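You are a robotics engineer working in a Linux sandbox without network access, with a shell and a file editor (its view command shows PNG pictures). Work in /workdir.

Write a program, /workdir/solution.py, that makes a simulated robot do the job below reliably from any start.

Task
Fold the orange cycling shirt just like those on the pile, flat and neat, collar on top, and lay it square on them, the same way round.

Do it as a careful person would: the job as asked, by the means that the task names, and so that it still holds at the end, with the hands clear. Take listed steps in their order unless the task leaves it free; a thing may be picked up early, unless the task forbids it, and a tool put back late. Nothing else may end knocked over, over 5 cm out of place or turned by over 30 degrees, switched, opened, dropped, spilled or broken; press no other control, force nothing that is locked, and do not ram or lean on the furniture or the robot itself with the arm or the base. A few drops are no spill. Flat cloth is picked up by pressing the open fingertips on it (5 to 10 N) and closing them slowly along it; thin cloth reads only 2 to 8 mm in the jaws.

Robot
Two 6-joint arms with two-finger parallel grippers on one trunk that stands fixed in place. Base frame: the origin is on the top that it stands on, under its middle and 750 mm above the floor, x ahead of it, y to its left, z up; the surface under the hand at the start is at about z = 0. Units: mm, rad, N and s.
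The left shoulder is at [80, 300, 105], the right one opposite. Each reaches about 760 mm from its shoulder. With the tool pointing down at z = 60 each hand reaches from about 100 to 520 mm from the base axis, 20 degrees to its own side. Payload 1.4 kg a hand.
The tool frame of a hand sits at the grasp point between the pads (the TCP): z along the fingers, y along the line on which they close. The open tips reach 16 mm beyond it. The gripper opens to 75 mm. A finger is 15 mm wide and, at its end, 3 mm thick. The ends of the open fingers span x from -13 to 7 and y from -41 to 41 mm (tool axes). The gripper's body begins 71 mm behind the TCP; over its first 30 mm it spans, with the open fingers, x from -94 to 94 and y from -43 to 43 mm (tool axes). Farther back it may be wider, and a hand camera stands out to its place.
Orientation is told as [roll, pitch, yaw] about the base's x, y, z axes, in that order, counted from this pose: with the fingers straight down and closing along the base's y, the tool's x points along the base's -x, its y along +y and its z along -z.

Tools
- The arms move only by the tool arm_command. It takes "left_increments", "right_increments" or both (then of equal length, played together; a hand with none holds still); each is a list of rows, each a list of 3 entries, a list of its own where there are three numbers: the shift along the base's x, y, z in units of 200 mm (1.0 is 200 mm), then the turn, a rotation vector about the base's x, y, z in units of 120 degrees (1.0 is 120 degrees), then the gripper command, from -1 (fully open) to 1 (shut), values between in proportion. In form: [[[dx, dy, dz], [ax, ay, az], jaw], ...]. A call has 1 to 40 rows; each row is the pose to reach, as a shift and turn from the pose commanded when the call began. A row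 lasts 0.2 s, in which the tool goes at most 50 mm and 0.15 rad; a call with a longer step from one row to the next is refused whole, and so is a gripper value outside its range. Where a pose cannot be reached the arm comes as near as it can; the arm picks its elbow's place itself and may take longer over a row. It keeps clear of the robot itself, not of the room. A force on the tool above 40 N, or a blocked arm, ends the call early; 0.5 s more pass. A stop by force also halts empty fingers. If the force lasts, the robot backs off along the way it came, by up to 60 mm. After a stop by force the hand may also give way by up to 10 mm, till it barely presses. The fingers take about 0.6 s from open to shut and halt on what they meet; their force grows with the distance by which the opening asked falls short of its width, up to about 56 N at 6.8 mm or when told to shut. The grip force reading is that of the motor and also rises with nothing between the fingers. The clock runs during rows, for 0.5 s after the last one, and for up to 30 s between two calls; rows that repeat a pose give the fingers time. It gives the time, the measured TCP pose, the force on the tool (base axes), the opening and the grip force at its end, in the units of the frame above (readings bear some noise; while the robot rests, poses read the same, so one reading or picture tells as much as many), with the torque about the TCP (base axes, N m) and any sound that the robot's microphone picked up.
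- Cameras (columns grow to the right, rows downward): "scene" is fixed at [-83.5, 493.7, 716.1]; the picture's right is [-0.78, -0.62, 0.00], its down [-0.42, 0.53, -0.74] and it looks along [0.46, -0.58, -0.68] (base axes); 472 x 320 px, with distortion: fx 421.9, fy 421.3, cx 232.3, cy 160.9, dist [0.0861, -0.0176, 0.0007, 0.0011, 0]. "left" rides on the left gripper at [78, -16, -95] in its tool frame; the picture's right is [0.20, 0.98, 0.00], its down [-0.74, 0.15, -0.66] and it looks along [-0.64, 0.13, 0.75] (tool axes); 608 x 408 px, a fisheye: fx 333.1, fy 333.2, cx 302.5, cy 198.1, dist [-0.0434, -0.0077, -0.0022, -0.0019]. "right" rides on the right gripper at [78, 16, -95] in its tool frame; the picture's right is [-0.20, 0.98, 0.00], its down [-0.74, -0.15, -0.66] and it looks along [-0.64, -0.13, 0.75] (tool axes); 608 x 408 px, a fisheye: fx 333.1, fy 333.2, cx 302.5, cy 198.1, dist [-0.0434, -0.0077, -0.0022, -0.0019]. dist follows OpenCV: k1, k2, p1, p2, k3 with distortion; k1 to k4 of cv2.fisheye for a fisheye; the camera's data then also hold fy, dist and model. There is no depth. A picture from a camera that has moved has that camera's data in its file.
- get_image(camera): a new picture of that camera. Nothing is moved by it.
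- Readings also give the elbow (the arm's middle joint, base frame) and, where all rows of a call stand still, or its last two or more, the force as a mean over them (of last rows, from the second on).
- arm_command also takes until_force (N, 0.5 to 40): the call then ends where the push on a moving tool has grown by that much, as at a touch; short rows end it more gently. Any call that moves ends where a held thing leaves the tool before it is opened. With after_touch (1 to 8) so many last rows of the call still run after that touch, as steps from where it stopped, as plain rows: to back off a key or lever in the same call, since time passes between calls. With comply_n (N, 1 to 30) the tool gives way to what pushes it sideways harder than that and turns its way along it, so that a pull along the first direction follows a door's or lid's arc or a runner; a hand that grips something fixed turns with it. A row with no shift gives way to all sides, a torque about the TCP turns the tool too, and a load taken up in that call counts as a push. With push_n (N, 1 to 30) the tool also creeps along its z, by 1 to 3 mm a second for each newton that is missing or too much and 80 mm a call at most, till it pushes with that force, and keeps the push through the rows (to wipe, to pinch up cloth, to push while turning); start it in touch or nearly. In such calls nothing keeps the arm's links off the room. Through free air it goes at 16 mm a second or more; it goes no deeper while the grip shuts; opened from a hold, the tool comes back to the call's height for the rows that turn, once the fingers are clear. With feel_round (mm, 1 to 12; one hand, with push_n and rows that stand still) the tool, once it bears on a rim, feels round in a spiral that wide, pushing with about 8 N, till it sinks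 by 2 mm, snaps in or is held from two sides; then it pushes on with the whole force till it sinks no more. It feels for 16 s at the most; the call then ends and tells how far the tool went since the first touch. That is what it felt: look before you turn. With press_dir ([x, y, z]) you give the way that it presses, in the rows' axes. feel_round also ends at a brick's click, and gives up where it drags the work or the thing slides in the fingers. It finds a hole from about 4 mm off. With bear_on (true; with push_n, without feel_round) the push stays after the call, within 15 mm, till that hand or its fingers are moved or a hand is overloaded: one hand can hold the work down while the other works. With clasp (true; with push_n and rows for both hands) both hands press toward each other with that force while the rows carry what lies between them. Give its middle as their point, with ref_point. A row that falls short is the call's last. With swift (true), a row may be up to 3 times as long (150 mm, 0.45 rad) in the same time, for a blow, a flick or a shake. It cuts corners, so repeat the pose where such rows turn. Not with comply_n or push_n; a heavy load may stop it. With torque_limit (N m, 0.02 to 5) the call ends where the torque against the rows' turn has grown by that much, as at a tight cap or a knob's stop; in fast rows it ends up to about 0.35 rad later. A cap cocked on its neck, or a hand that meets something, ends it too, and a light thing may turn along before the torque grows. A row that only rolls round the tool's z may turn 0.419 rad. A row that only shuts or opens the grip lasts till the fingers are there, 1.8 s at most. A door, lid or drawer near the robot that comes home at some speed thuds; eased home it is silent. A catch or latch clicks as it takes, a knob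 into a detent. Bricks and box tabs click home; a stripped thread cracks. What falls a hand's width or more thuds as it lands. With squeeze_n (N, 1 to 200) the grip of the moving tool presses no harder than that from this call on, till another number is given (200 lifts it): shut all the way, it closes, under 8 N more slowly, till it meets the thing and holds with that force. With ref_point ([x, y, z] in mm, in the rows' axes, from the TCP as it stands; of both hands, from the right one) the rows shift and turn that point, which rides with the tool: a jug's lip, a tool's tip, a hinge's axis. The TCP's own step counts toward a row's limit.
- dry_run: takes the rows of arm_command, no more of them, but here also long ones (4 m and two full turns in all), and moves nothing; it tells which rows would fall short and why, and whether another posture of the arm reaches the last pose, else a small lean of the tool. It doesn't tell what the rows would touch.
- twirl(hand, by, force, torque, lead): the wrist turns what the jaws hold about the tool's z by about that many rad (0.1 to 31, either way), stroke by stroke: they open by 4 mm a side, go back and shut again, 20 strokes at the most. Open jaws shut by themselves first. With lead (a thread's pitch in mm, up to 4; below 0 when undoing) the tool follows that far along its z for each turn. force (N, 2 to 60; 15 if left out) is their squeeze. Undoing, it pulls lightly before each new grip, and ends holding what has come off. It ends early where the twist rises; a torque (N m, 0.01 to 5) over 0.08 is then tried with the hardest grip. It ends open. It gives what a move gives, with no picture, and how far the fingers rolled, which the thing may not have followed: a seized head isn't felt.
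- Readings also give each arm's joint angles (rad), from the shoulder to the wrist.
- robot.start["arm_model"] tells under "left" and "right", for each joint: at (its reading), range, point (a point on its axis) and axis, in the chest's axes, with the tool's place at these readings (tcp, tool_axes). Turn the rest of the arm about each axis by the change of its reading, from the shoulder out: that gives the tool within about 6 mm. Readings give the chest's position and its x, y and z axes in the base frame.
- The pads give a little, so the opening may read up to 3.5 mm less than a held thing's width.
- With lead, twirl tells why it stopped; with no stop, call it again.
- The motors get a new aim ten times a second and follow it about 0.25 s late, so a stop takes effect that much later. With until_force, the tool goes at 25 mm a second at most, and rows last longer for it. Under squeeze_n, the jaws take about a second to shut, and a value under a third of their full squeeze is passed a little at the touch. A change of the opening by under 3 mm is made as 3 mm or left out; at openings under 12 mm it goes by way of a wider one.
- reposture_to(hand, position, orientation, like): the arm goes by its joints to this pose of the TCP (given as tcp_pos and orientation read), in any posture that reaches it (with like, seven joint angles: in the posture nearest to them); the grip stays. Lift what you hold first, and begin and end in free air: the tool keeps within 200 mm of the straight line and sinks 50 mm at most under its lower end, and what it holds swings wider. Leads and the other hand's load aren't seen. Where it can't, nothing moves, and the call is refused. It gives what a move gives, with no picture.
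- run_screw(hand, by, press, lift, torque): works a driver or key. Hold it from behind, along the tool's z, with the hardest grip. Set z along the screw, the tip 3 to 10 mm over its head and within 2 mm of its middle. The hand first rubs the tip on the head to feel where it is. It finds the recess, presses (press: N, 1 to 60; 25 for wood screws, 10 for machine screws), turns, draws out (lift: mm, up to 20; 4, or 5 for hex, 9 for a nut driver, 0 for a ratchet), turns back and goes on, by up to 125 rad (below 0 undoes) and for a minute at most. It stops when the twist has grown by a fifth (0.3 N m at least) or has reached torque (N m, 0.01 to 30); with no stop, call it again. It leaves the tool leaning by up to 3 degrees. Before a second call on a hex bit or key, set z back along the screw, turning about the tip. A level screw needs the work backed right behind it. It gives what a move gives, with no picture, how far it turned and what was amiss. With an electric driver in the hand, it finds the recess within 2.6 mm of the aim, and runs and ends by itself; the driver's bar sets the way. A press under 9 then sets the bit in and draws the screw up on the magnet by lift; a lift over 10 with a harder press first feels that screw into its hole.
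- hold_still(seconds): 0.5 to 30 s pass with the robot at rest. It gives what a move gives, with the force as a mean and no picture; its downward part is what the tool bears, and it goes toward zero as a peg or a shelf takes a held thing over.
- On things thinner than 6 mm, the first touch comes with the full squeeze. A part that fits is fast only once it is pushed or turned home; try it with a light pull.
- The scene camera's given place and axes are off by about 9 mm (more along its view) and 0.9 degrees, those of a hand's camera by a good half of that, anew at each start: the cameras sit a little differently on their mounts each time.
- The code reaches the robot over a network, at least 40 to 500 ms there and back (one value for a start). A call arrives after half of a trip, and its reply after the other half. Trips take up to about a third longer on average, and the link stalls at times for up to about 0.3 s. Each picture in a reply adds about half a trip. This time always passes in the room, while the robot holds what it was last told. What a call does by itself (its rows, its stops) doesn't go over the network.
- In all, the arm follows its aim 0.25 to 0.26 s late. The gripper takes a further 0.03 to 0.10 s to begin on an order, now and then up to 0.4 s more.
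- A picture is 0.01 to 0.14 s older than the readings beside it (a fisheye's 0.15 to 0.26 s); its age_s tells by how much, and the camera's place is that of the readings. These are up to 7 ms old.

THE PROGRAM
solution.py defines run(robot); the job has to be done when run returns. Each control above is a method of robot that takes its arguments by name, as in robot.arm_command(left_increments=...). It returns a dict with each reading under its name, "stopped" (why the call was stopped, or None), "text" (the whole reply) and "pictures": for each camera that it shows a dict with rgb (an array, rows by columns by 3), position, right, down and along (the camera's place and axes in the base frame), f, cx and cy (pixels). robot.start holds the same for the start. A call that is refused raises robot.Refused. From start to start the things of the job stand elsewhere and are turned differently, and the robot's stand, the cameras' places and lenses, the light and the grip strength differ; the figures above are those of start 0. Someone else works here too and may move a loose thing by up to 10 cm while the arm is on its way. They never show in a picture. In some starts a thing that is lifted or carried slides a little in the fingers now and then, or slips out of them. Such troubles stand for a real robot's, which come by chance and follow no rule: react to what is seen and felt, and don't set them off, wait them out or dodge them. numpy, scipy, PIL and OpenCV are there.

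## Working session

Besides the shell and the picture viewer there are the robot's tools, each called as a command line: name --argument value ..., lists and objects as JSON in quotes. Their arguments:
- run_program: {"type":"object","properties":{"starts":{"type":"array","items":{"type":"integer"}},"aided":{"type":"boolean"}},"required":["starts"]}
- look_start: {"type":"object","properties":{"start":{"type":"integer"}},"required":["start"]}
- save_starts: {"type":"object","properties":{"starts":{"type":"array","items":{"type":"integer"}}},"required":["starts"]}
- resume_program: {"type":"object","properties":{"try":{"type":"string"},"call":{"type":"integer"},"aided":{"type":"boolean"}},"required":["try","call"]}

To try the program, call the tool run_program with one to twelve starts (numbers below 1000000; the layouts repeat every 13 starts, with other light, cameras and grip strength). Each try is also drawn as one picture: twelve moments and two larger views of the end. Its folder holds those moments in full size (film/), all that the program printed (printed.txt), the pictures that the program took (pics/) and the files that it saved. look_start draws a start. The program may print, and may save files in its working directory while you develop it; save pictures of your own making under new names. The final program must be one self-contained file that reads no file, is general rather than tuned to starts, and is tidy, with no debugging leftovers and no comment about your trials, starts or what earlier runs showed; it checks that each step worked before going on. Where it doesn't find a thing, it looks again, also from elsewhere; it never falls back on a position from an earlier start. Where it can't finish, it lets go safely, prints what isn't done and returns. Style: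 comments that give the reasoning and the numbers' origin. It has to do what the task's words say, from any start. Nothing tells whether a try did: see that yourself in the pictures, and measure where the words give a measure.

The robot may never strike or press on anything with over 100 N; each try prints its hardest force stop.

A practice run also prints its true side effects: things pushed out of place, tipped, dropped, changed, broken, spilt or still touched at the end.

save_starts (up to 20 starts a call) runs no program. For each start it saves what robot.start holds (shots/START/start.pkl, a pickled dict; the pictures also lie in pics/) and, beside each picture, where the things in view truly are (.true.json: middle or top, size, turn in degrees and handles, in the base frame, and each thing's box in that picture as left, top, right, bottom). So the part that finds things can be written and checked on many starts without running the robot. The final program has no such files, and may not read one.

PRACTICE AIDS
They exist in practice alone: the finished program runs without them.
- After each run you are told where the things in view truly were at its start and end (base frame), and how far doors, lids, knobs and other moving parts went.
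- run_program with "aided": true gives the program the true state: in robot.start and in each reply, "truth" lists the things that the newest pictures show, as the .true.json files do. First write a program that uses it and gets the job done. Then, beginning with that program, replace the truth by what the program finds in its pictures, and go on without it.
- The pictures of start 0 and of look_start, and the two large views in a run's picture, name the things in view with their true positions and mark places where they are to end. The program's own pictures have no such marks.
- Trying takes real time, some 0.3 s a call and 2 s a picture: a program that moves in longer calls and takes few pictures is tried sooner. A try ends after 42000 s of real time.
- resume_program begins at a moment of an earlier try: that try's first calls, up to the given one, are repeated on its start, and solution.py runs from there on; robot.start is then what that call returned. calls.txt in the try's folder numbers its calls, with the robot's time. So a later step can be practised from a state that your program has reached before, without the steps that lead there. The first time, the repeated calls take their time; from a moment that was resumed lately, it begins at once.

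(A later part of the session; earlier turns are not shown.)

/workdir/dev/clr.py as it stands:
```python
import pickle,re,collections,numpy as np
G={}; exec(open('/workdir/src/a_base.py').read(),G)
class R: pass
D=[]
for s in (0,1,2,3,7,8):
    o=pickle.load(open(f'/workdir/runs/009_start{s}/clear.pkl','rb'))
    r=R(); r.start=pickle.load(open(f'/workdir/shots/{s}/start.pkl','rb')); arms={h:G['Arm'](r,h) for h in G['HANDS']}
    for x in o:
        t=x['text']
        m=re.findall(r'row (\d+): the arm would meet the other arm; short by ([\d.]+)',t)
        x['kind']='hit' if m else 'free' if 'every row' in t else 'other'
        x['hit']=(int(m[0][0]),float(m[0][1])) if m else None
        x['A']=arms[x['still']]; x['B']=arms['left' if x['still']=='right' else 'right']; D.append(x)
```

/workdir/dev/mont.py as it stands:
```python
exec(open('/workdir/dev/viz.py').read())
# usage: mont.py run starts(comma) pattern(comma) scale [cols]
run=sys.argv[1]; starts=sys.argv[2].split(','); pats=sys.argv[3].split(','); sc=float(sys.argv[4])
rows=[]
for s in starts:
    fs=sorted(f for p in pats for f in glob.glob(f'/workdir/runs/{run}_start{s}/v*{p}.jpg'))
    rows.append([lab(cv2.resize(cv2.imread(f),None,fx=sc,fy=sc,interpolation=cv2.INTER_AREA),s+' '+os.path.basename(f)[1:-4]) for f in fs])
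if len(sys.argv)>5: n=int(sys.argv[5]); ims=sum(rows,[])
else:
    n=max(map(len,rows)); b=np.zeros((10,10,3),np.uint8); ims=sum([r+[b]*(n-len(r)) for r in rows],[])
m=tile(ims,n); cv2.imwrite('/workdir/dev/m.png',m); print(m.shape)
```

View /workdir/dev/m1.png

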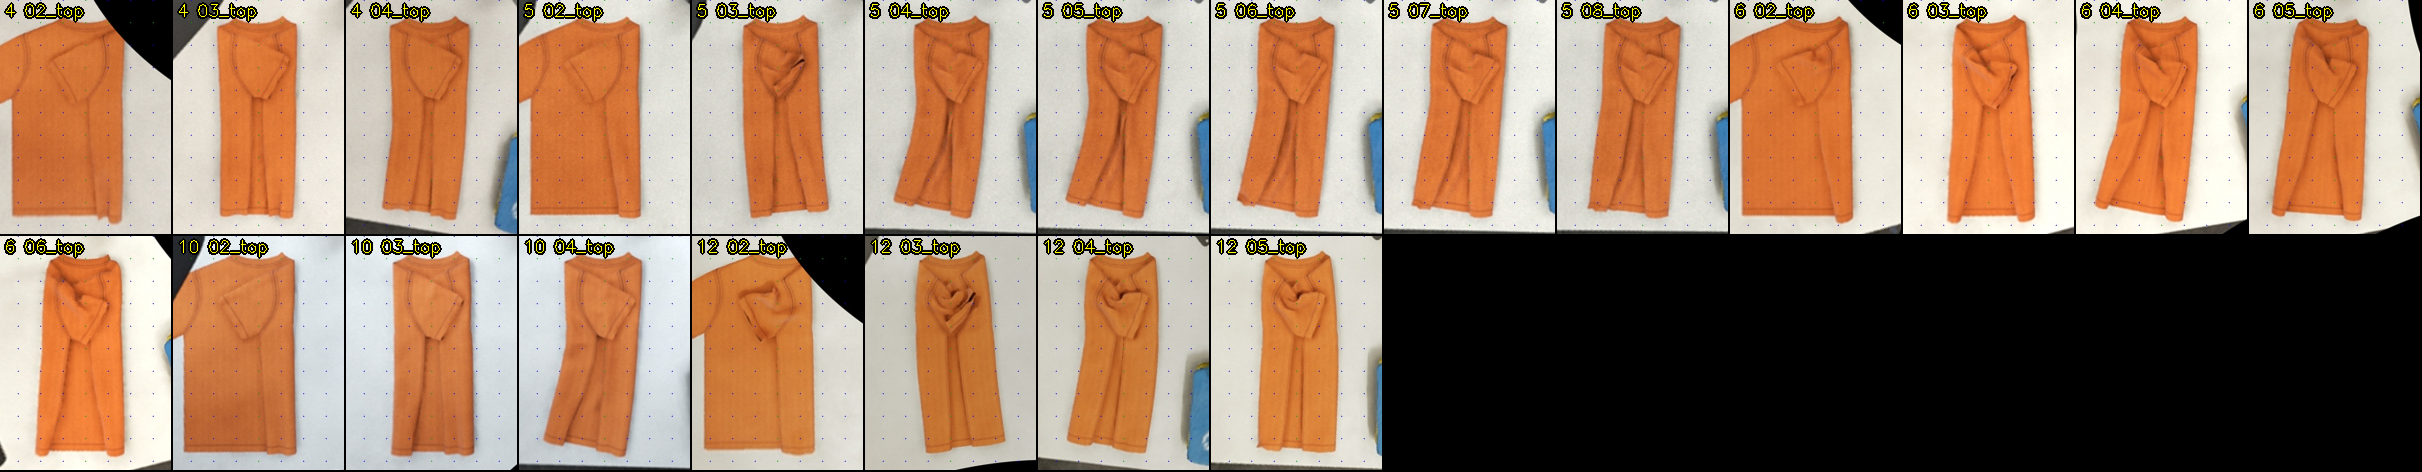

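View /workdir/dev/m.png

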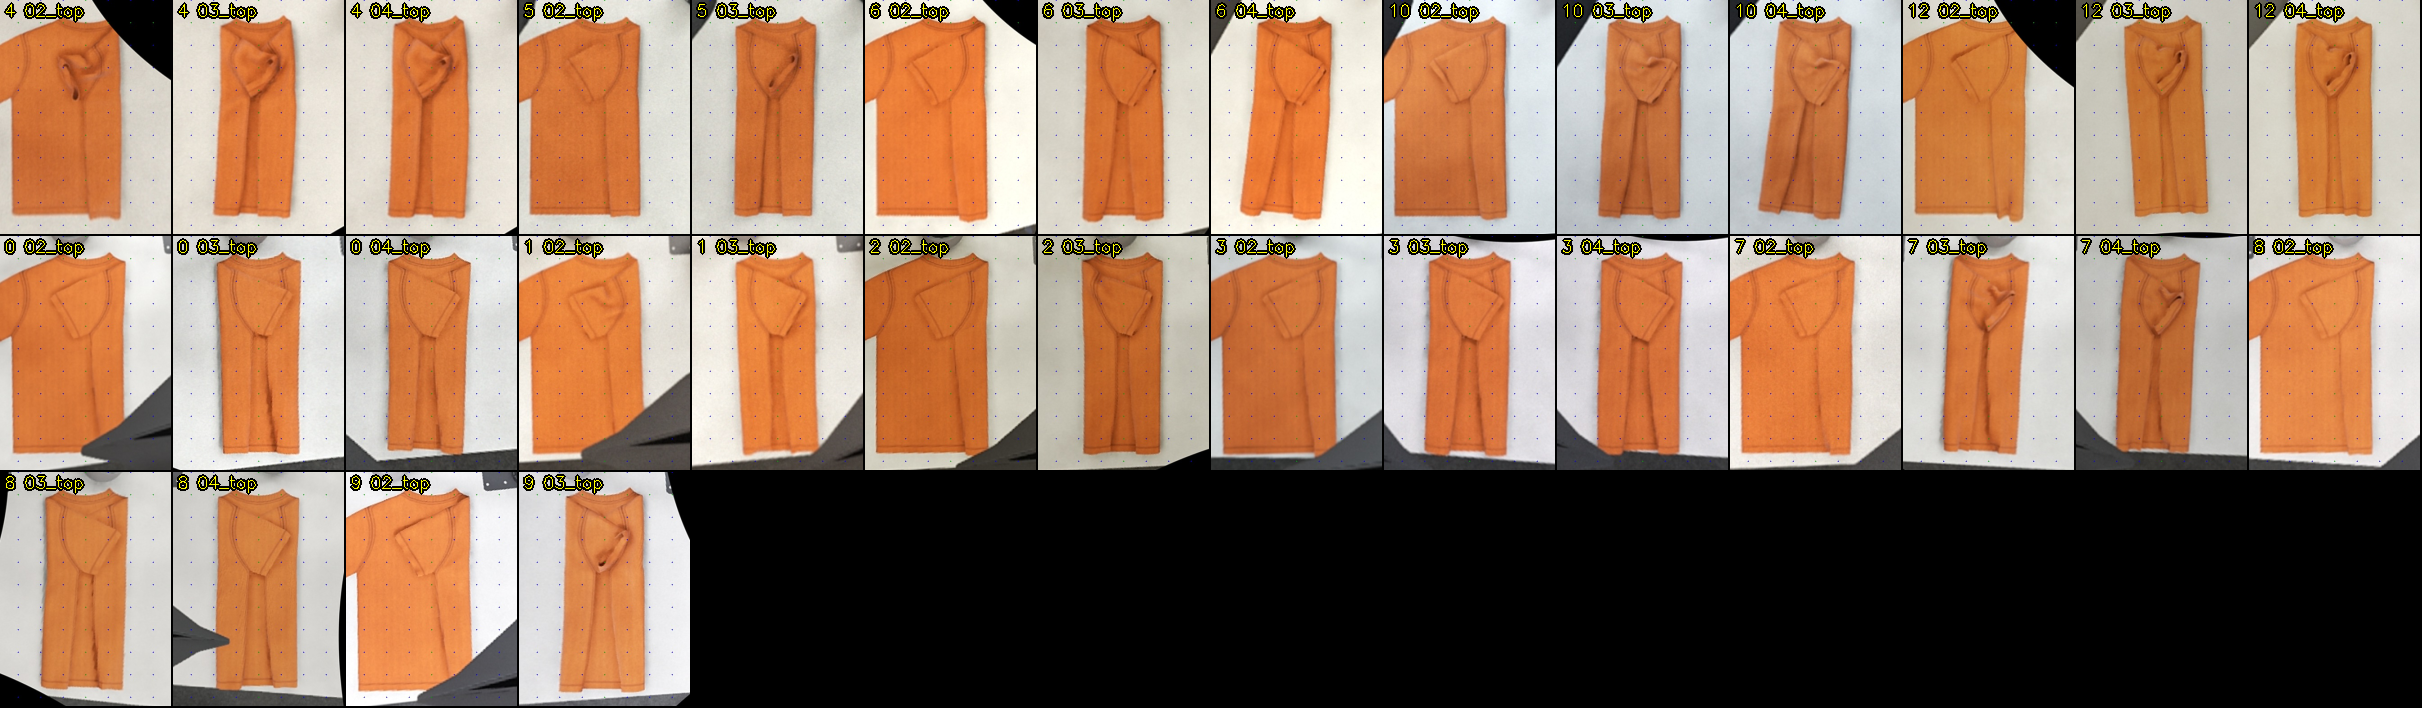

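```bash
cd /workdir; cat dev/clrfit.py dev/e5.py; find runs -name '*.pkl' | grep -v -E 'moves|views'; cat dev/clr3.py | head -30; grep -h -B1 -A1 -E "other arm|SHORT" runs/01[23]_start*/log.txt | grep -E "other arm|SHORT" | sed -E 's/F \[[^]]*\]//' | cut -c1-250 | head -50
```

```text
exec(open('/workdir/dev/clr.py').read())
from scipy.optimize import least_squares
def links(arm,q):
    """frames of links 2..5: rotation and origin (joint point), axes as in the tool-down pose"""
    Rr,t,out=np.eye(3),np.zeros(3),[]
    for point,K,d in zip(arm.points,arm.cross,q-arm.q0):
        step=np.eye(3)+np.sin(d)*K+(1-np.cos(d))*K@K
        t,Rr=t+Rr@(point-step@point),Rr@step
    p,T,P,A=arm.chain(q); A=A*np.array([1,1,1,1,-arm.axes[0,2],-arm.axes[0,2]])[:,None]
    # frames built from joint axes: (origin, 3 axes)
    fore=G['unit'](P[3]-P[2]); f3=(P[3],np.c_[fore,A[3],np.cross(fore,A[3])])
    f4=(P[4],np.c_[A[4],A[3],np.cross(A[4],A[3])])
    f5=(P[5],np.c_[A[4],np.cross(A[5],A[4]),A[5]])
    f6=(p,T*[1,1 if arm.hand=='right' else -1,1])
    return [f3,f4,f5,f6]
S=[]
for x in D:
    if x['kind']=='other': continue
    if x['hit']:
        i,short=x['hit']; i-=1
        if i<2: continue
        f=np.clip(short/7,0,1.6); q=x['q'][i]+(x['q'][i-1]-x['q'][i])*f; S.append((1,links(x['A'],x['qs']),links(x['B'],q),x['op']))
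        if i>4: S.append((0,links(x['A'],x['qs']),links(x['B'],x['q'][i-3]),x['op']))
    else:
        for i in (-1,-5): S.append((0,links(x['A'],x['qs']),links(x['B'],x['q'][i]),x['op']))
hit=np.array([s[0] for s in S],bool)
O=np.array([[[f[0] for f in s[k]] for s in S] for k in (1,2)]); X=np.array([[[f[1] for f in s[k]] for s in S] for k in (1,2)])
def gaps(L,p):
    c=O[:,:,L]+np.einsum('knlij,lj->knli',X[:,:,L],p[:,:3])
    return np.linalg.norm(c[0][:,:,None]-c[1][:,None],axis=-1)-p[:,3][:,None]-p[:,3]
def fit(init,w=.05):
    L=[i[0] for i in init]; p0=np.array([i[1:] for i in init],float)
    def res(v):
        g=gaps(L,v.reshape(-1,4)).reshape(len(S),-1).min(1)
        return np.r_[np.where(hit,g,np.minimum(g,0)),w*(v-p0.ravel())]
    f=least_squares(res,p0.ravel(),loss='soft_l1',f_scale=4,max_nfev=40); p=f.x.reshape(-1,4)
    g=gaps(L,p).reshape(len(S),-1); m=g.min(1); a=g.argmin(1)[hit]; n=len(L)
    for k in range(n): print(L[k],p[k].round(),((a//n==k)|(a%n==k)).sum())
    print('hit pct',np.percentile(m[hit],[1,5,25,50,75,95,99,100]).round(),'free',np.percentile(m[~hit],[0,1,5]).round())
    return L,p
if __name__=='__main__':
  fit([(0,0,0,0,40),(0,-60,0,0,35),(0,-130,0,0,35),(1,0,0,0,40),(1,25,0,0,35),(1,0,0,35,35),(2,0,0,30,35),(2,0,0,0,35),(3,-44,0,-95,40),(3,-44,35,-85,25),(3,-44,-35,-85,25),(3,78,16,-95,25),(3,30,8,-105,15),(3,0,0,-5,15),(3,-15,20,-45,20),(3,-15,-20,-45,20)])

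def _pose_rows(arm, qs, opening):
    rows=[]
    for q in qs:
        place, tool = arm.chain(q - arm.offsets)[:2]
        rows.append([((place - arm.aim[0]) / 200).tolist(), (turn_vector(tool @ arm.aim[1].T) / np.radians(120)).tolist(), float(1-2*opening/75)])
    return rows
def _ik(arm, tip, R, q):
    for _ in range(30):
        place, tool, points, axes = arm.chain(q); p=place+tool@TIP
        J = np.vstack([np.cross(axes, p - points).T, 200 * axes.T])
        e = np.r_[tip - p, 200 * turn_vector(R @ tool.T)]
        if np.abs(e).max()<.05: return q
        q = np.clip(q + limit(np.linalg.solve(J.T @ J + 30 * np.eye(6), J.T @ e),.4), arm.low-[0,0,.4,0,0,0], arm.high)
    return None

def _sample(arm,s,c,phi,seps,rng):
    u=at(toward(phi),0); v=at(toward(phi+np.pi/2),0); along=rng.random()<.6
    lean=-s*v*rng.uniform(-.1,.6)+u*rng.uniform(-.25,.5)
    hd=phi+(0 if along else np.pi/2)+rng.normal()*.2
    for flip in rng.permutation([0,np.pi]):
        R=turn([lean[1],-lean[0],0])@turn([0,0,hd+flip-np.pi/2])@DOWN
        az=bearing((c+s*v*seps[0])[:2]-arm.base); way=arm.axes[0,2]
        q=np.clip(np.r_[az*way,arm.q0[1:5],way*wrap(az+np.pi/2-hd-flip)],arm.low,arm.high); qs=[]
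        for d in seps:
            q=_ik(arm,c+s*v*d,R,q)
            if q is None: break
            qs.append(q)
        if len(qs)>=min(len(seps),28): return qs
def run(robot):
    job=Job(robot); rng=np.random.default_rng(int(abs(robot.start['pictures']['scene']['position'][0])*1000)); out=[]
    for k in range(9):
        still,mover=job.arms[::(1 if k%2 else -1)]; s=1 if still.hand=='left' else -1
        mover.park()
        while True:
            c=np.array([rng.uniform(220,520), rng.uniform(-170,220), rng.choice([80,80,rng.uniform(80,280)])]); phi=np.radians(rng.uniform(-25,50))
            qs=_sample(still,s,c,phi,[0],rng)
            if qs and any(_sample(mover,-s,c,phi,np.r_[330,np.arange(290,20,-7)][:40],rng) for _ in range(3)): break
        op=float(rng.choice([0,45]))
        try: still.travel(qs[0],op)
        except Exception as e: _log(e); continue
        n=0
        for _ in range(300):
            qs=_sample(mover,-s,c+[0,0,rng.normal()*8],phi+rng.normal()*.15,np.r_[330,np.arange(290,20,-7)][:40],rng)
            if not qs: continue
            t=robot.dry_run(**{mover.hand+'_increments':_pose_rows(mover,qs,op)})['text']
            out.append(dict(still=still.hand,qs=still.posture(),q=np.array(qs),text=t,op=op)); n+=1
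            if n>=22: break
        _pickle.dump(out,open('clear.pkl','wb'))
    print(len(out))
runs/014_start3/mast.pkl
runs/009_start3/clear.pkl
runs/011_start6/clear.pkl
runs/008_start5/clear.pkl
runs/009_start8/clear.pkl
runs/009_start7/clear.pkl
runs/009_start1/clear.pkl
runs/011_start5/clear.pkl
runs/009_start0/clear.pkl
runs/011_start4/clear.pkl
runs/014_start0/mast.pkl
runs/009_start2/clear.pkl
runs/008_start4/clear.pkl
exec(open('/workdir/dev/clr2.py').read().split('for run,ss')[0])
np.set_printoptions(precision=0,suppress=True,linewidth=200)
def feat(B,q):
    x=parts(B,q); p,T,P,A=B.chain(q); RAD=np.r_[B.RADII[:10],5]
    mast=np.hypot(*x['sp'][:,:2].T)-RAD; own=B.reach(x['sp'][4:,:2])-RAD[4:]
    d=P[2]-P[1]; t=np.clip((x['sp'][4:]-P[1])@d/(d@d),0,1); up=np.linalg.norm(x['sp'][4:]-P[1]-t[:,None]*d,axis=1)-RAD[4:]
    return mast,own,up,x
rows=[]
for run,ss in (('011',(4,5,6)),('009',(0,1,2,3,7,8))):
  for s in ss:
    o=pickle.load(open(f'/workdir/runs/{run}_start{s}/clear.pkl','rb'))
    r=R(); r.start=pickle.load(open(f'/workdir/shots/{s}/start.pkl','rb')); arms={h:G['Arm'](r,h) for h in G['HANDS']}
    for x in o:
        B=arms['left' if x['still']=='right' else 'right']
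        m=re.findall(r'row (\d+): ([^;]*); short by ([\d.]+)',x['text'])
        if m and 'body' in m[0][1] and int(m[0][0])>1 and float(m[0][2])<15:
            mast,own,up,p=feat(B,x['q'][int(m[0][0])-1]); rows.append((mast.min(),mast.argmin(),p['sp'][mast.argmin(),2],own.min(),up.min(),up.argmin()+4,*p['P'][2]))
print(np.array(sorted(rows))[::3])
B=arms['left']
for q in ([-1,-.8,2.3,1.4,1.3,2.],[-1,-.75,2.5,1.3,1.3,2.]):
    mast,own,up,p=feat(B,np.array(q)); print(mast,own,up,p['P'][2],p['sp'][-1])
print(o[0]['text'][:600])
 t=127.7 l n=3 tip [97. 84. 26.] err [-0. -1. 26.] lean 15 hd -10  gap 30.0 q [ 1.4 -0.3  2.4  0.8  1.5 -0.4]   SHORT  row 1 (row 1: the arm would meet the robot's body; short by 5.0 mm and 0.0 rad)
 t=127.7 r n=3 tip [ 83. -49.  31.] err [ 1.  3. 27.] lean 37 hd 172  gap 30.0 q [ 1.5 -0.5  2.6  0.4  1.6  0.1]   SHORT  row 1 (row 1: the arm would meet the robot's body; short by 5.0 mm and 0.0 rad)
 t=129.1 l n=18 tip [ 94. 101.  30.] err [-0. -4. 17.] lean 12 hd -10  gap 30.0 q [ 1.4 -0.3  2.4  0.9  1.5 -0.4]   SHORT  row 3 (row 3: the arm would meet the robot's body; short by 8.0 mm and 0.035 rad)
 t=129.1 r n=18 tip [ 81. -80.  20.] err [ 3. 19. 23.] lean 30 hd 172  gap 30.0 q [ 1.5 -0.5  2.6  0.5  1.6  0.1]   SHORT  row 3 (row 3: the arm would meet the robot's body; short by 8.0 mm and 0.035 rad)
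 t=131.8 l n=2 tip [98. 77. 36.] err [ 1. -8. 22.] lean 16 hd -10  gap 0.0 q [ 1.4 -0.3  2.3  0.8  1.5 -0.4]   SHORT  row 2 (row 2: the arm would meet the robot's body; short by 7.0 mm and 0.0 rad)
 t=131.8 r n=2 tip [ 83. -35.  39.] err [ 0. 16. 24.] lean 42 hd 172  gap 0.0 q [ 1.5 -0.5  2.6  0.3  1.6  0.1]   SHORT  row 2 (row 2: the arm would meet the robot's body; short by 7.0 mm and 0.0 rad)
 t=139.2 r n=6 tip [ 322. -100.  446.] err [-4. 18.  2.] lean 53 hd -108  gap 0.0 q [ 0.9 -0.1  0.8  1.5  1.8 -1.8] sw  SHORT  row 5 (row 5: joint 4 at its end (1 is at the shoulder); short by 13.0 mm and 0.052 rad)
 t=152.2 l n=17 tip [100.  91.  13.] err [ 1. -5. 11.] lean 6 hd -6  gap 29.9 q [ 1.4 -0.1  2.3  0.8  1.5 -0.3]   SHORT  row 3 (row 3: the arm would meet the robot's body; short by 5.0 mm and 0.035 rad)
 t=152.2 r n=17 tip [ 83. -56.  16.] err [ 3. 35. 34.] lean 45 hd 27  gap 30.0 q [ 0.8 -0.4  2.9  0.3  0.8  2.1]   SHORT  row 3 (row 3: the arm would meet the robot's body; short by 5.0 mm and 0.035 rad)
 t=177.1 l n=17 tip [104.  89.  63.] err [ 21. -10.  32.] lean 72 hd 159  gap 29.9 q [ 0.3 -0.1  2.9  0.5  0.3  1.4]   SHORT  row 2 (row 2: the arm would meet the robot's body; short by 9.0 mm and 0.035 rad)
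 t=177.1 r n=17 tip [ 91. -44.  25.] err [-7. -1. 15.] lean 24 hd 146  gap 30.0 q [1.3 0.5 1.7 1.4 1.4 0.3]   SHORT  row 2 (row 2: the arm would meet the robot's body; short by 9.0 mm and 0.035 rad)
 t=101.4 l n=2 tip [ 82.  97. 108.] err [ 3. -1. 50.] lean 66 hd 152  gap 30.0 q [ 0.4 -0.3  2.7  1.1  0.5  1.3]   SHORT  row 1 (row 1: the arm would meet the robot's body; short by 22.0 mm and 0.052 rad)
 t=101.4 r n=2 tip [ 82. -26.  88.] err [-1.  5. 32.] lean 13 hd 178  gap 30.0 q [ 1.5 -0.1  2.   1.   1.6 -0. ]   SHORT  row 1 (row 1: the arm would meet the robot's body; short by 22.0 mm and 0.052 rad)
 t=115.4 l n=6 tip [76. 92. 24.] err [ 24.  14. -10.] lean 27 hd -3  gap 16.0 q [ 1.2  0.1  2.1  1.1  1.1 -0.5]  stopped in row 4 (right hand): the arm was blocked (hand on the other arm); the commanded pose is now the measured one SHORT  row 4 (row 
 t=115.4 r n=6 tip [ 77. -88.  17.] err [ 30. -19. -17.] lean 9 hd 178  gap 16.0 q [ 1.6 -0.1  2.3  0.9  1.7  0. ]  stopped in row 4 (right hand): the arm was blocked (hand on the other arm); the commanded pose is now the measured one SHORT  row 4 (r
 t=210.2 l n=4 tip [ 287. -132.   71.] err [ 45. -13. -49.] lean 29 hd 85  gap 45.6 q [1.2 0.7 1.1 1.1 2.  1. ]   SHORT  row 3 (row 3: the arm would meet the other arm; short by 25.0 mm and 0.052 rad)
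 t=210.2 r n=4 tip [ 455. -142.   76.] err [-25.  -3. -44.] lean 23 hd 83  gap 44.0 q [0.4 0.4 1.5 0.9 1.8 0.5]   SHORT  row 3 (row 3: the arm would meet the other arm; short by 25.0 mm and 0.052 rad)
 t=212.6 l n=8 tip [373.  25. 196.] err [  55. -408.  -27.] lean 40 hd 81  gap 47.6 q [0.5 0.1 1.5 0.9 1.2 0.6] sw stopped in row 6 (left hand): the force on the tool passed its limit at 51 N (the readings are from after the stop) (hand on the other 
 t=83.1 l n=3 tip [80. 81.  9.] err [ 1.  1. 10.] lean 8 hd -2  gap 30.0 q [ 1.5 -0.1  2.3  0.8  1.5 -0.1]  stopped in row 3 (right hand): the force on the tool passed its limit at 45 N (the readings are from after the stop); the commanded pose is no
 t=83.1 r n=3 tip [ 77. -55.  28.] err [ 3.  3. 22.] lean 50 hd 30  gap 29.9 q [ 0.8 -0.3  2.9  0.3  0.7  2. ]  stopped in row 3 (right hand): the force on the tool passed its limit at 45 N (the readings are from after the stop); the commanded pose i
 t=84.5 l n=17 tip [80. 82.  7.] err [ 2. -9. 10.] lean 8 hd -2  gap 30.0 q [ 1.5 -0.1  2.3  0.8  1.5 -0.1]   SHORT  row 3 (row 3: the arm would meet the robot's body; short by 8.0 mm and 0.035 rad)
 t=84.5 r n=17 tip [ 79. -57.  23.] err [ 7. 26. 31.] lean 48 hd 30  gap 29.9 q [ 0.8 -0.3  2.9  0.3  0.8  2. ]   SHORT  row 3 (row 3: the arm would meet the robot's body; short by 8.0 mm and 0.035 rad)
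 t=108.0 l n=18 tip [82. 86.  4.] err [ 0. -7.  6.] lean 7 hd -1  gap 30.0 q [ 1.5 -0.1  2.3  0.8  1.6 -0.1]   SHORT  row 4 (row 4: the arm would meet the robot's body; short by 5.0 mm and 0.017 rad)
 t=108.0 r n=18 tip [ 81. -56.  24.] err [11. 27. 33.] lean 49 hd 30  gap 29.9 q [ 0.8 -0.3  2.9  0.3  0.8  2. ]   SHORT  row 4 (row 4: the arm would meet the robot's body; short by 5.0 mm and 0.017 rad)
 t=85.2 l n=3 tip [80. 42. 78.] err [ 1.  0. 21.] lean 16 hd 28  gap 22.0 q [1.4 0.4 1.6 1.4 1.5 0.3]   SHORT  row 2 (row 2: the arm would meet the robot's body; short by 6.0 mm and 0.017 rad)
 t=85.2 r n=3 tip [ 102. -103.   82.] err [ 2.  0. 23.] lean 75 hd 20  gap 22.0 q [ 0.2 -0.1  2.9  0.8  0.3  1.1]   SHORT  row 2 (row 2: the arm would meet the robot's body; short by 6.0 mm and 0.017 rad)
 t=88.5 l n=5 tip [73. 44. 30.] err [-1.  3. 28.] lean 27 hd 16  gap 22.0 q [1.5 0.6 1.5 1.5 1.6 0.2]  stopped in row 4 (right hand): the arm was blocked (forearm on something outside); the commanded pose is now the measured one SHORT  row 3 (row 3: 
 t=88.5 r n=5 tip [103. -99.  78.] err [11.  2. 66.] lean 78 hd 24  gap 22.0 q [0.3 0.2 2.8 0.8 0.3 0.9]  stopped in row 4 (right hand): the arm was blocked (forearm on something outside); the commanded pose is now the measured one SHORT  row 3 (row 
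 t=89.7 l n=17 tip [78. 27. 11.] err [-4.  9.  9.] lean 21 hd 21  gap 22.0 q [1.5 0.6 1.6 1.3 1.6 0.3]   SHORT  row 2 (row 2: the arm would meet the robot's body; short by 8.0 mm and 0.035 rad)
 t=89.7 r n=17 tip [ 100. -100.   73.] err [20.  8. 22.] lean 77 hd 24  gap 22.3 q [0.2 0.2 2.8 0.8 0.3 0.9]   SHORT  row 2 (row 2: the arm would meet the robot's body; short by 8.0 mm and 0.035 rad)
 t=90.9 l n=3 tip [76. 38. 20.] err [ 2. -3. -5.] lean 24 hd 18  gap 0.0 q [1.5 0.6 1.6 1.4 1.6 0.2]  stopped in row 3 (right hand): the arm was blocked (forearm on something outside); the commanded pose is now the measured one SHORT  row 3 (row 3: t
 t=90.9 r n=3 tip [101. -99.  76.] err [ 9.  2. 47.] lean 78 hd 24  gap 0.0 q [0.3 0.2 2.8 0.8 0.3 0.9]  stopped in row 3 (right hand): the arm was blocked (forearm on something outside); the commanded pose is now the measured one SHORT  row 3 (row 3
 t=92.4 l n=5 tip [75. 40. 19.] err [ 4. -1.  6.] lean 25 hd 17  gap 0.0 q [1.5 0.6 1.6 1.4 1.6 0.3]  stopped in row 4 (right hand): the arm was blocked (forearm on something outside); the commanded pose is now the measured one SHORT  row 3 (row 3: t
 t=92.4 r n=5 tip [104. -98.  80.] err [14.  3. 61.] lean 79 hd 23  gap 0.0 q [0.3 0.2 2.8 0.8 0.2 0.9]  stopped in row 4 (right hand): the arm was blocked (forearm on something outside); the commanded pose is now the measured one SHORT  row 3 (row 3
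 t=94.1 l n=5 tip [76. 40. 19.] err [  4.  -0. -14.] lean 25 hd 17  gap 6.0 q [1.5 0.6 1.6 1.4 1.6 0.3]   SHORT  row 1 (row 1: the arm would meet the robot's body; short by 2.0 mm and 0.105 rad)
 t=94.1 r n=5 tip [103. -98.  77.] err [ -2.  -0. -16.] lean 78 hd 23  gap 6.0 q [0.3 0.2 2.8 0.8 0.3 0.9]   SHORT  row 1 (row 1: the arm would meet the robot's body; short by 2.0 mm and 0.105 rad)
 t=95.8 l n=5 tip [73. 50. 80.] err [  6. -19. -40.] lean 15 hd 15  gap 22.0 q [1.6 0.3 1.7 1.4 1.7 0.3]  stopped in row 5 (right hand): the arm was blocked (arm near the robot's body); the commanded pose is now the measured one SHORT  row 5 (row 5: 
 t=95.8 r n=5 tip [ 111. -110.  105.] err [  2.  14. -33.] lean 75 hd 18  gap 22.0 q [ 0.1 -0.1  2.8  1.1  0.3  0.9]  stopped in row 5 (right hand): the arm was blocked (arm near the robot's body); the commanded pose is now the measured one SHORT  ro
 t=107.0 l n=1 tip [76. 37. 38.] err [-0. -3.  3.] lean 5 hd 7  gap 22.0 q [1.5 0.1 2.  1.  1.6 0.1]   SHORT  row 1 (row 1: the arm would meet the robot's body; short by 9.0 mm and 0.035 rad)
 t=107.0 r n=1 tip [  95. -103.   45.] err [ 4. -1. 11.] lean 57 hd 24  gap 22.0 q [ 0.3 -0.3  2.9  0.7  0.6  1.4]   SHORT  row 1 (row 1: the arm would meet the robot's body; short by 9.0 mm and 0.035 rad)
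 t=107.9 l n=3 tip [77. 36. 25.] err [-0. -3. 26.] lean 4 hd 7  gap 22.0 q [1.5 0.1 2.  0.9 1.6 0.1]   SHORT  row 1 (row 1: the arm would meet the robot's body; short by 10.0 mm and 0.035 rad)
 t=107.9 r n=3 tip [  95. -103.   45.] err [ 6. -2. 39.] lean 57 hd 24  gap 22.0 q [ 0.3 -0.3  2.9  0.7  0.6  1.4]   SHORT  row 1 (row 1: the arm would meet the robot's body; short by 10.0 mm and 0.035 rad)
 t=108.8 l n=16 tip [76. 43. 26.] err [-0. -3. 15.] lean 3 hd 7  gap 22.0 q [1.5 0.1 2.  0.9 1.6 0.1]   SHORT  row 1 (row 1: the arm would meet the robot's body; short by 7.0 mm and 0.035 rad)
 t=108.8 r n=16 tip [  95. -103.   45.] err [ 8. 13. 34.] lean 57 hd 24  gap 22.0 q [ 0.3 -0.3  2.9  0.7  0.6  1.4]   SHORT  row 1 (row 1: the arm would meet the robot's body; short by 7.0 mm and 0.035 rad)
 t=111.1 l n=3 tip [77. 33. 35.] err [-0. -6. 21.] lean 6 hd 7  gap 0.0 q [1.5 0.1 2.  0.9 1.6 0.1]   SHORT  row 3 (row 3: the arm would meet the robot's body; short by 8.0 mm and 0.035 rad)
 t=111.1 r n=3 tip [ 97. -91.  38.] err [ 6.  8. 23.] lean 57 hd 23  gap 0.0 q [ 0.4 -0.3  2.9  0.5  0.6  1.6]   SHORT  row 3 (row 3: the arm would meet the robot's body; short by 8.0 mm and 0.035 rad)
 t=113.9 l n=4 tip [77. 35. 62.] err [  3. -30. -59.] lean 6 hd 7  gap 22.1 q [1.5 0.  2.  1.  1.6 0.1]   SHORT  row 1 (row 1: the arm would meet the robot's body; short by 16.0 mm and 0.052 rad)
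 t=113.9 r n=4 tip [ 92. -93.  51.] err [-10.  28. -70.] lean 59 hd 23  gap 22.1 q [ 0.4 -0.4  2.9  0.6  0.5  1.6]   SHORT  row 1 (row 1: the arm would meet the robot's body; short by 16.0 mm and 0.052 rad)
 t=124.8 l n=1 tip [77. 37. 28.] err [ 3. -8. -7.] lean 3 hd 7  gap 22.1 q [1.5 0.1 2.  0.9 1.6 0.1]   SHORT  row 1 (row 1: the arm would meet the robot's body; short by 13.0 mm and 0.035 rad)
 t=124.8 r n=1 tip [ 99. -97.  42.] err [8. 8. 7.] lean 59 hd 23  gap 22.0 q [ 0.4 -0.3  2.9  0.6  0.5  1.5]   SHORT  row 1 (row 1: the arm would meet the robot's body; short by 13.0 mm and 0.035 rad)
```

```bash
cd /workdir; python3 dev/mont.py 013 2,9,6 laidl,laidr,laidS,apexl,apexr,apexS 0.62; cp dev/m.png dev/m1.png; sed -n '/== fold_in_half/,/PACKET/p' runs/013_start9/log.txt | cut -c1-170;  sed -n '/== fold_in_half/,/FAILED/p' runs/013_start5/log.txt | head -24| cut -c1-170; ls runs/012_start12 runs/012_start2 runs/012_start7 | grep -E "lay|:"
```

```text
(765, 2274, 3)
== fold_in_half
STRIP [6.000e-02 7.301e+01] [-3.000e-02 -9.028e+01] -2.95 -2.68 86.81
  PLANDETAIL [516. 128.   2.] [513. -46.   2.] sep 174 gap 40 14 11  -2/ -0 cam-1.0  19/  1 cam-0.9 [0.3 0.9 1.  1.3 1.5 1.8] [ 0.5  1.   0.8  1.2  1.3 -1. ]
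  PLANDETAIL [476. 129.  48.] [473. -44.  48.] sep 173 gap 32 14 11  -3/ -4 cam-1.0   9/  3 cam-1.0 [0.3 0.7 1.1 1.4 1.5 1.8] [ 0.6  0.9  0.8  1.3  1.5 -1. ]
  PLANDETAIL [404. 131.  90.] [401. -42.  90.] sep 173 gap 32 14 9  -5/ -8 cam-1.0   9/ -2 cam-1.0 [0.3 0.5 1.3 1.5 1.4 1.8] [ 0.7  0.7  1.   1.4  1.4 -0.9]
  PLANDETAIL [317. 133. 109.] [313. -38. 109.] sep 172 gap 31 14 9  -6/-11 cam-1.0  10/ -8 cam-1.0 [0.4 0.2 1.6 1.5 1.4 1.9] [ 0.8  0.5  1.3  1.4  1.3 -0.8]
  PLANDETAIL [238. 136.  95.] [233. -35.  96.] sep 171 gap 31 14 9  -0/-15 cam-1.0   6/ -2 cam-1.0 [0.5 0.  1.9 1.5 1.4 2. ] [ 1.   0.2  1.6  1.2  1.5 -0.5]
  PLANDETAIL [166. 138.  59.] [161. -32.  59.] sep 170 gap 32 14 9  -5/-22 cam-1.0   0/ -3 cam-1.0 [ 0.5 -0.1  2.2  1.3  1.3  2. ] [ 1.2  0.2  1.8  1.2  1.5 -0.3]
  PLANDETAIL [119. 139.  16.] [113. -31.  16.] sep 170 gap 32 14 9 -11/-24 cam-1.0  -3/ -3 cam-1.0 [ 0.6 -0.2  2.5  1.1  1.2  2. ] [ 1.4  0.3  1.9  1.   1.5 -0.2]
PLAN lr 12.3
 t=87.2 l n=13 tip [518. 128. 115.] err [2. 1. 4.] lean 10 hd 179 F [-4.5  0.7 -1. ] gap 29.9 q [0.2 0.8 0.8 1.5 1.5 1.8] sw  
 t=89.0 r n=6 tip [510. -54. 111.] err [-4. -7. -0.] lean 30 hd 175 F [-3.2 -1.5 -1.5] gap 29.9 q [ 0.4  0.8  0.8  1.2  1.2 -1. ] sw  
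 t=90.1 l n=2 tip [517. 128.  63.] err [1. 1. 7.] lean 6 hd 179 F [ 3.4 -0.6  1.6] gap 29.9 q [0.2 0.8 0.9 1.4 1.5 1.8]   
 t=90.1 r n=2 tip [513. -51.  61.] err [-1. -5.  4.] lean 27 hd 175 F [2.8 1.6 2.3] gap 29.9 q [ 0.4  0.9  0.8  1.2  1.2 -1. ]   
INPLACE left 103 [-11.05   5.7 ] 1.2
INPLACE right 50 [-4.26  9.34] 2.31
 t=92.0 l n=1 tip [503. 133.  27.] err [ 0. -1. -7.] lean 5 hd 179 F [ 4.1 -1.2  0.8] gap 29.9 q [0.2 0.8 1.1 1.3 1.5 1.8]   
 t=92.0 r n=1 tip [509. -36.  36.] err [-1. -5.  2.] lean 25 hd 177 F [-7.8 -3.3 -2.4] gap 29.9 q [ 0.5  0.9  0.8  1.2  1.2 -1. ]   
 t=93.7 l n=3 tip [506. 133.   4.] err [ 3. -0.  5.] lean 4 hd 179 F [ 3.9 -1.5  0.4] gap 29.9 q [0.2 0.8 1.2 1.2 1.5 1.8]   
 t=93.7 r n=3 tip [512. -32.   8.] err [ 2. -0.  6.] lean 22 hd 177 F [2.7 1.1 1.5] gap 29.9 q [ 0.5  1.   0.8  1.2  1.2 -1. ]   
 t=97.9 l n=17 tip [498. 136.  -1.] err [ 12. -11.  34.] lean 4 hd 179 F [ 2.7 -0.2 12.4] gap 2.7 q [0.3 0.8 1.2 1.2 1.5 1.8]   
 t=97.9 r n=17 tip [503. -35.   2.] err [14. 12. 36.] lean 21 hd 177 F [-3.1 -1.5  7.6] gap 2.6 q [ 0.5  1.   0.8  1.2  1.2 -1. ]   
 t=99.7 l n=5 tip [500. 133.  15.] err [ -3.  -1. -11.] lean 5 hd 179 F [-1.1  0.5 -2.2] gap 2.7 q [0.2 0.8 1.1 1.3 1.5 1.8]   
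 t=99.7 r n=5 tip [507. -32.  17.] err [-3. -0. -8.] lean 23 hd 177 F [6.2 3.7 0.9] gap 2.6 q [ 0.5  1.   0.8  1.2  1.2 -1. ]   
GAP fold_in_half 2.7 2.6
 t=103.8 l n=17 tip [124. 136.  17.] err [ 5. -3.  2.] lean 26 hd 171 F [ 1.3 -0.9  2.4] gap 2.6 q [ 0.6 -0.2  2.5  1.1  1.2  2. ]   
 t=103.8 r n=17 tip [117. -27.  20.] err [4. 3. 4.] lean 3 hd 179 F [0.5 0.2 0.4] gap 2.4 q [ 1.4  0.3  1.9  1.   1.5 -0.2]   
 t=106.5 l n=6 tip [ 81. 139.  16.] err [ 17.  -3. -14.] lean 35 hd 169 F [ 2.4 -0.4  0. ] gap 16.3 q [ 0.6 -0.3  2.6  1.1  1.1  2. ]   SHORT  row 5 (row 5: the arm would
 t=106.5 r n=6 tip [ 65. -28.  16.] err [  6.   1. -14.] lean 2 hd -180 F [2.8 1.8 2. ] gap 16.0 q [ 1.5  0.2  1.9  1.   1.5 -0. ]   SHORT  row 5 (row 5: the arm would me
 t=108.8 l n=15 tip [ 74. 143.  80.] err [  4. -25. -33.] lean 35 hd 141 F [ 0.2  0.8 -1.2] gap 16.3 q [ 0.6 -0.3  2.4  1.4  1.1  1.5]   SHORT  row 7 (row 7: the arm woul
 t=108.8 r n=15 tip [ 61. -42.  76.] err [  5.  22. -43.] lean 2 hd -180 F [ 0.   1.1 -0.6] gap 16.2 q [ 1.5  0.1  1.9  1.2  1.5 -0. ]   SHORT  row 7 (row 7: the arm woul
 t=111.3 r n=7 tip [ 345. -355.  205.] err [ -6.   7. -14.] lean 24 hd 77 F [0.7 0.9 0.4] gap 16.2 q [-0.2 -0.1  1.6  1.3  1.6  0. ] sw  
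 t=113.0 l n=5 tip [282.  -8. 405.] err [  2. -14.  -9.] lean 49 hd 167 F [-0.9  1.5 -2.8] gap 0.0 q [ 0.7 -0.   1.   1.3  1.3  2. ] sw  
PACKET left [173.  51.] 0.4 232.0 195.0
== fold_in_half
STRIP [-9.000e-02  9.269e+01] [ -0.11 -65.11] -35.21 2.95 74.87
  PLANDETAIL [522.  43.   2.] [606. -85.   2.] sep 153 gap 39 9 9 -32/  6 cam 0.8 -31/ 19 cam 0.7 [ 0.5  0.7  1.4  0.5  1.4 -0.3] [0.5 1.1 0.8 0.9 2.1 0.8]
  PLANDETAIL [491.  17.  47.] [ 578. -108.   47.] sep 152 gap 32 11 14 -26/  5 cam 0.9 -13/ 17 cam 1.0 [ 0.6  0.7  1.2  0.8  1.5 -0.2] [0.3 0.9 0.8 1.1 1.7 1.1]
  PLANDETAIL [437. -30.  88.] [ 527. -150.   88.] sep 150 gap 31 11 14 -25/ -2 cam 0.9  -3/ 12 cam 1.0 [ 0.7  0.7  1.   1.   1.4 -0. ] [0.2 0.8 0.8 1.4 1.5 1. ]
  PLANDETAIL [370. -86. 108.] [ 464. -201.  108.] sep 149 gap 31 11 14 -22/ -7 cam 0.9   4/  6 cam 1.0 [0.8 0.7 0.9 1.1 1.4 0.1] [0.1 0.6 1.  1.5 1.4 0.9]
  PLANDETAIL [ 309. -138.   96.] [ 407. -248.   96.] sep 147 gap 31 11 14 -20/ -7 cam 0.9  10/  1 cam 1.0 [1.  0.8 0.8 1.2 1.5 0.3] [-0.   0.5  1.3  1.5  1.4  0.8]
  PLANDETAIL [ 254. -184.   61.] [ 355. -290.   61.] sep 146 gap 32 11 14 -18/ -7 cam 1.0  11/ -7 cam 1.0 [1.2 0.9 0.8 1.2 1.6 0.4] [-0.1  0.4  1.5  1.4  1.5  0.7]
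  PLANDETAIL [ 217. -215.   20.] [ 321. -318.   20.] sep 146 gap 32 11 14 -17/ -8 cam 1.0  10/ -9 cam 1.0 [1.2 1.  0.8 1.1 1.6 0.5] [-0.1  0.4  1.8  1.2  1.6  0.7]
PLAN lr 32.6
 t=95.9 r n=6 tip [606. -84. 110.] err [-0.  1. -3.] lean 42 hd 70 F [-7.2 -2.7 -3.3] gap 29.9 q [0.5 0.8 0.8 0.9 2.  0.7] sw  
 t=97.9 l n=6 tip [518.  37. 111.] err [-3. -6. -1.] lean 40 hd 45 F [-5.7  1.6 -2.5] gap 29.9 q [ 0.5  0.5  1.3  0.6  1.4 -0.3] sw  
 t=99.1 l n=2 tip [521.  39.  64.] err [-1. -3.  7.] lean 37 hd 45 F [-4.3  1.2 -1.1] gap 29.9 q [ 0.5  0.6  1.4  0.6  1.4 -0.3]   
 t=99.1 r n=2 tip [607. -85.  64.] err [ 2. -0.  6.] lean 39 hd 70 F [-5.  -2.8  0.2] gap 29.9 q [0.5 0.9 0.7 0.9 2.  0.7]   
INPLACE left 37 [-1.05 -1.18] 2.49
INPLACE right 115 [ 25.47 -12.84] 1.61
 t=101.8 l n=3 tip [508.  65. 120.] err [ 4. -3. -0.] lean 39 hd 45 F [ 3.4 -1.   2.2] gap 29.9 q [ 0.4  0.4  1.4  0.7  1.4 -0.3]   
 t=101.8 r n=3 tip [ 622. -109.  110.] err [ -0.   1. -10.] lean 43 hd 69 F [ 0.7  0.  -0.7] gap 29.9 q [0.4 0.9 0.7 0.9 2.  0.7]   
FAILED fold_in_half
== fold_in_half
STRIP [-9.000e-02  9.193e+01] [ -0.11 -65.8 ] -37.8 1.8 74.87
  PLANDETAIL [522.  41.   2.] [606. -88.   2.] sep 154 gap 39 9 9 -32/  6 cam 0.8 -31/ 19 cam 0.7 [ 0.5  0.7  1.4  0.5  1.4 -0.3] [0.5 1.1 0.8 0.9 2.1 0.8]
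  PLANDETAIL [492.  15.  47.] [ 578. -110.   47.] sep 152 gap 32 11 14 -26/  5 cam 0.9 -13/ 17 cam 1.0 [ 0.6  0.7  1.2  0.8  1.5 -0.2] [0.3 0.9 0.8 1.1 1.7 1.1]
  PLANDETAIL [437. -31.  88.] [ 527. -152.   88.] sep 151 gap 31 11 14 -25/ -2 cam 0.9  -3/ 11 cam 1.0 [ 0.7  0.7  1.   1.   1.4 -0. ] [0.2 0.8 0.8 1.4 1.5 1. ]
runs/012_start12:
v19_lay_pinchedl.jpg
v20_lay_pinchedr.jpg
runs/012_start2:
v14_lay_pinchedl.jpg
v15_lay_pinchedr.jpg
runs/012_start7:
v17_lay_pinchedl.jpg
v18_lay_pinchedr.jpg
```

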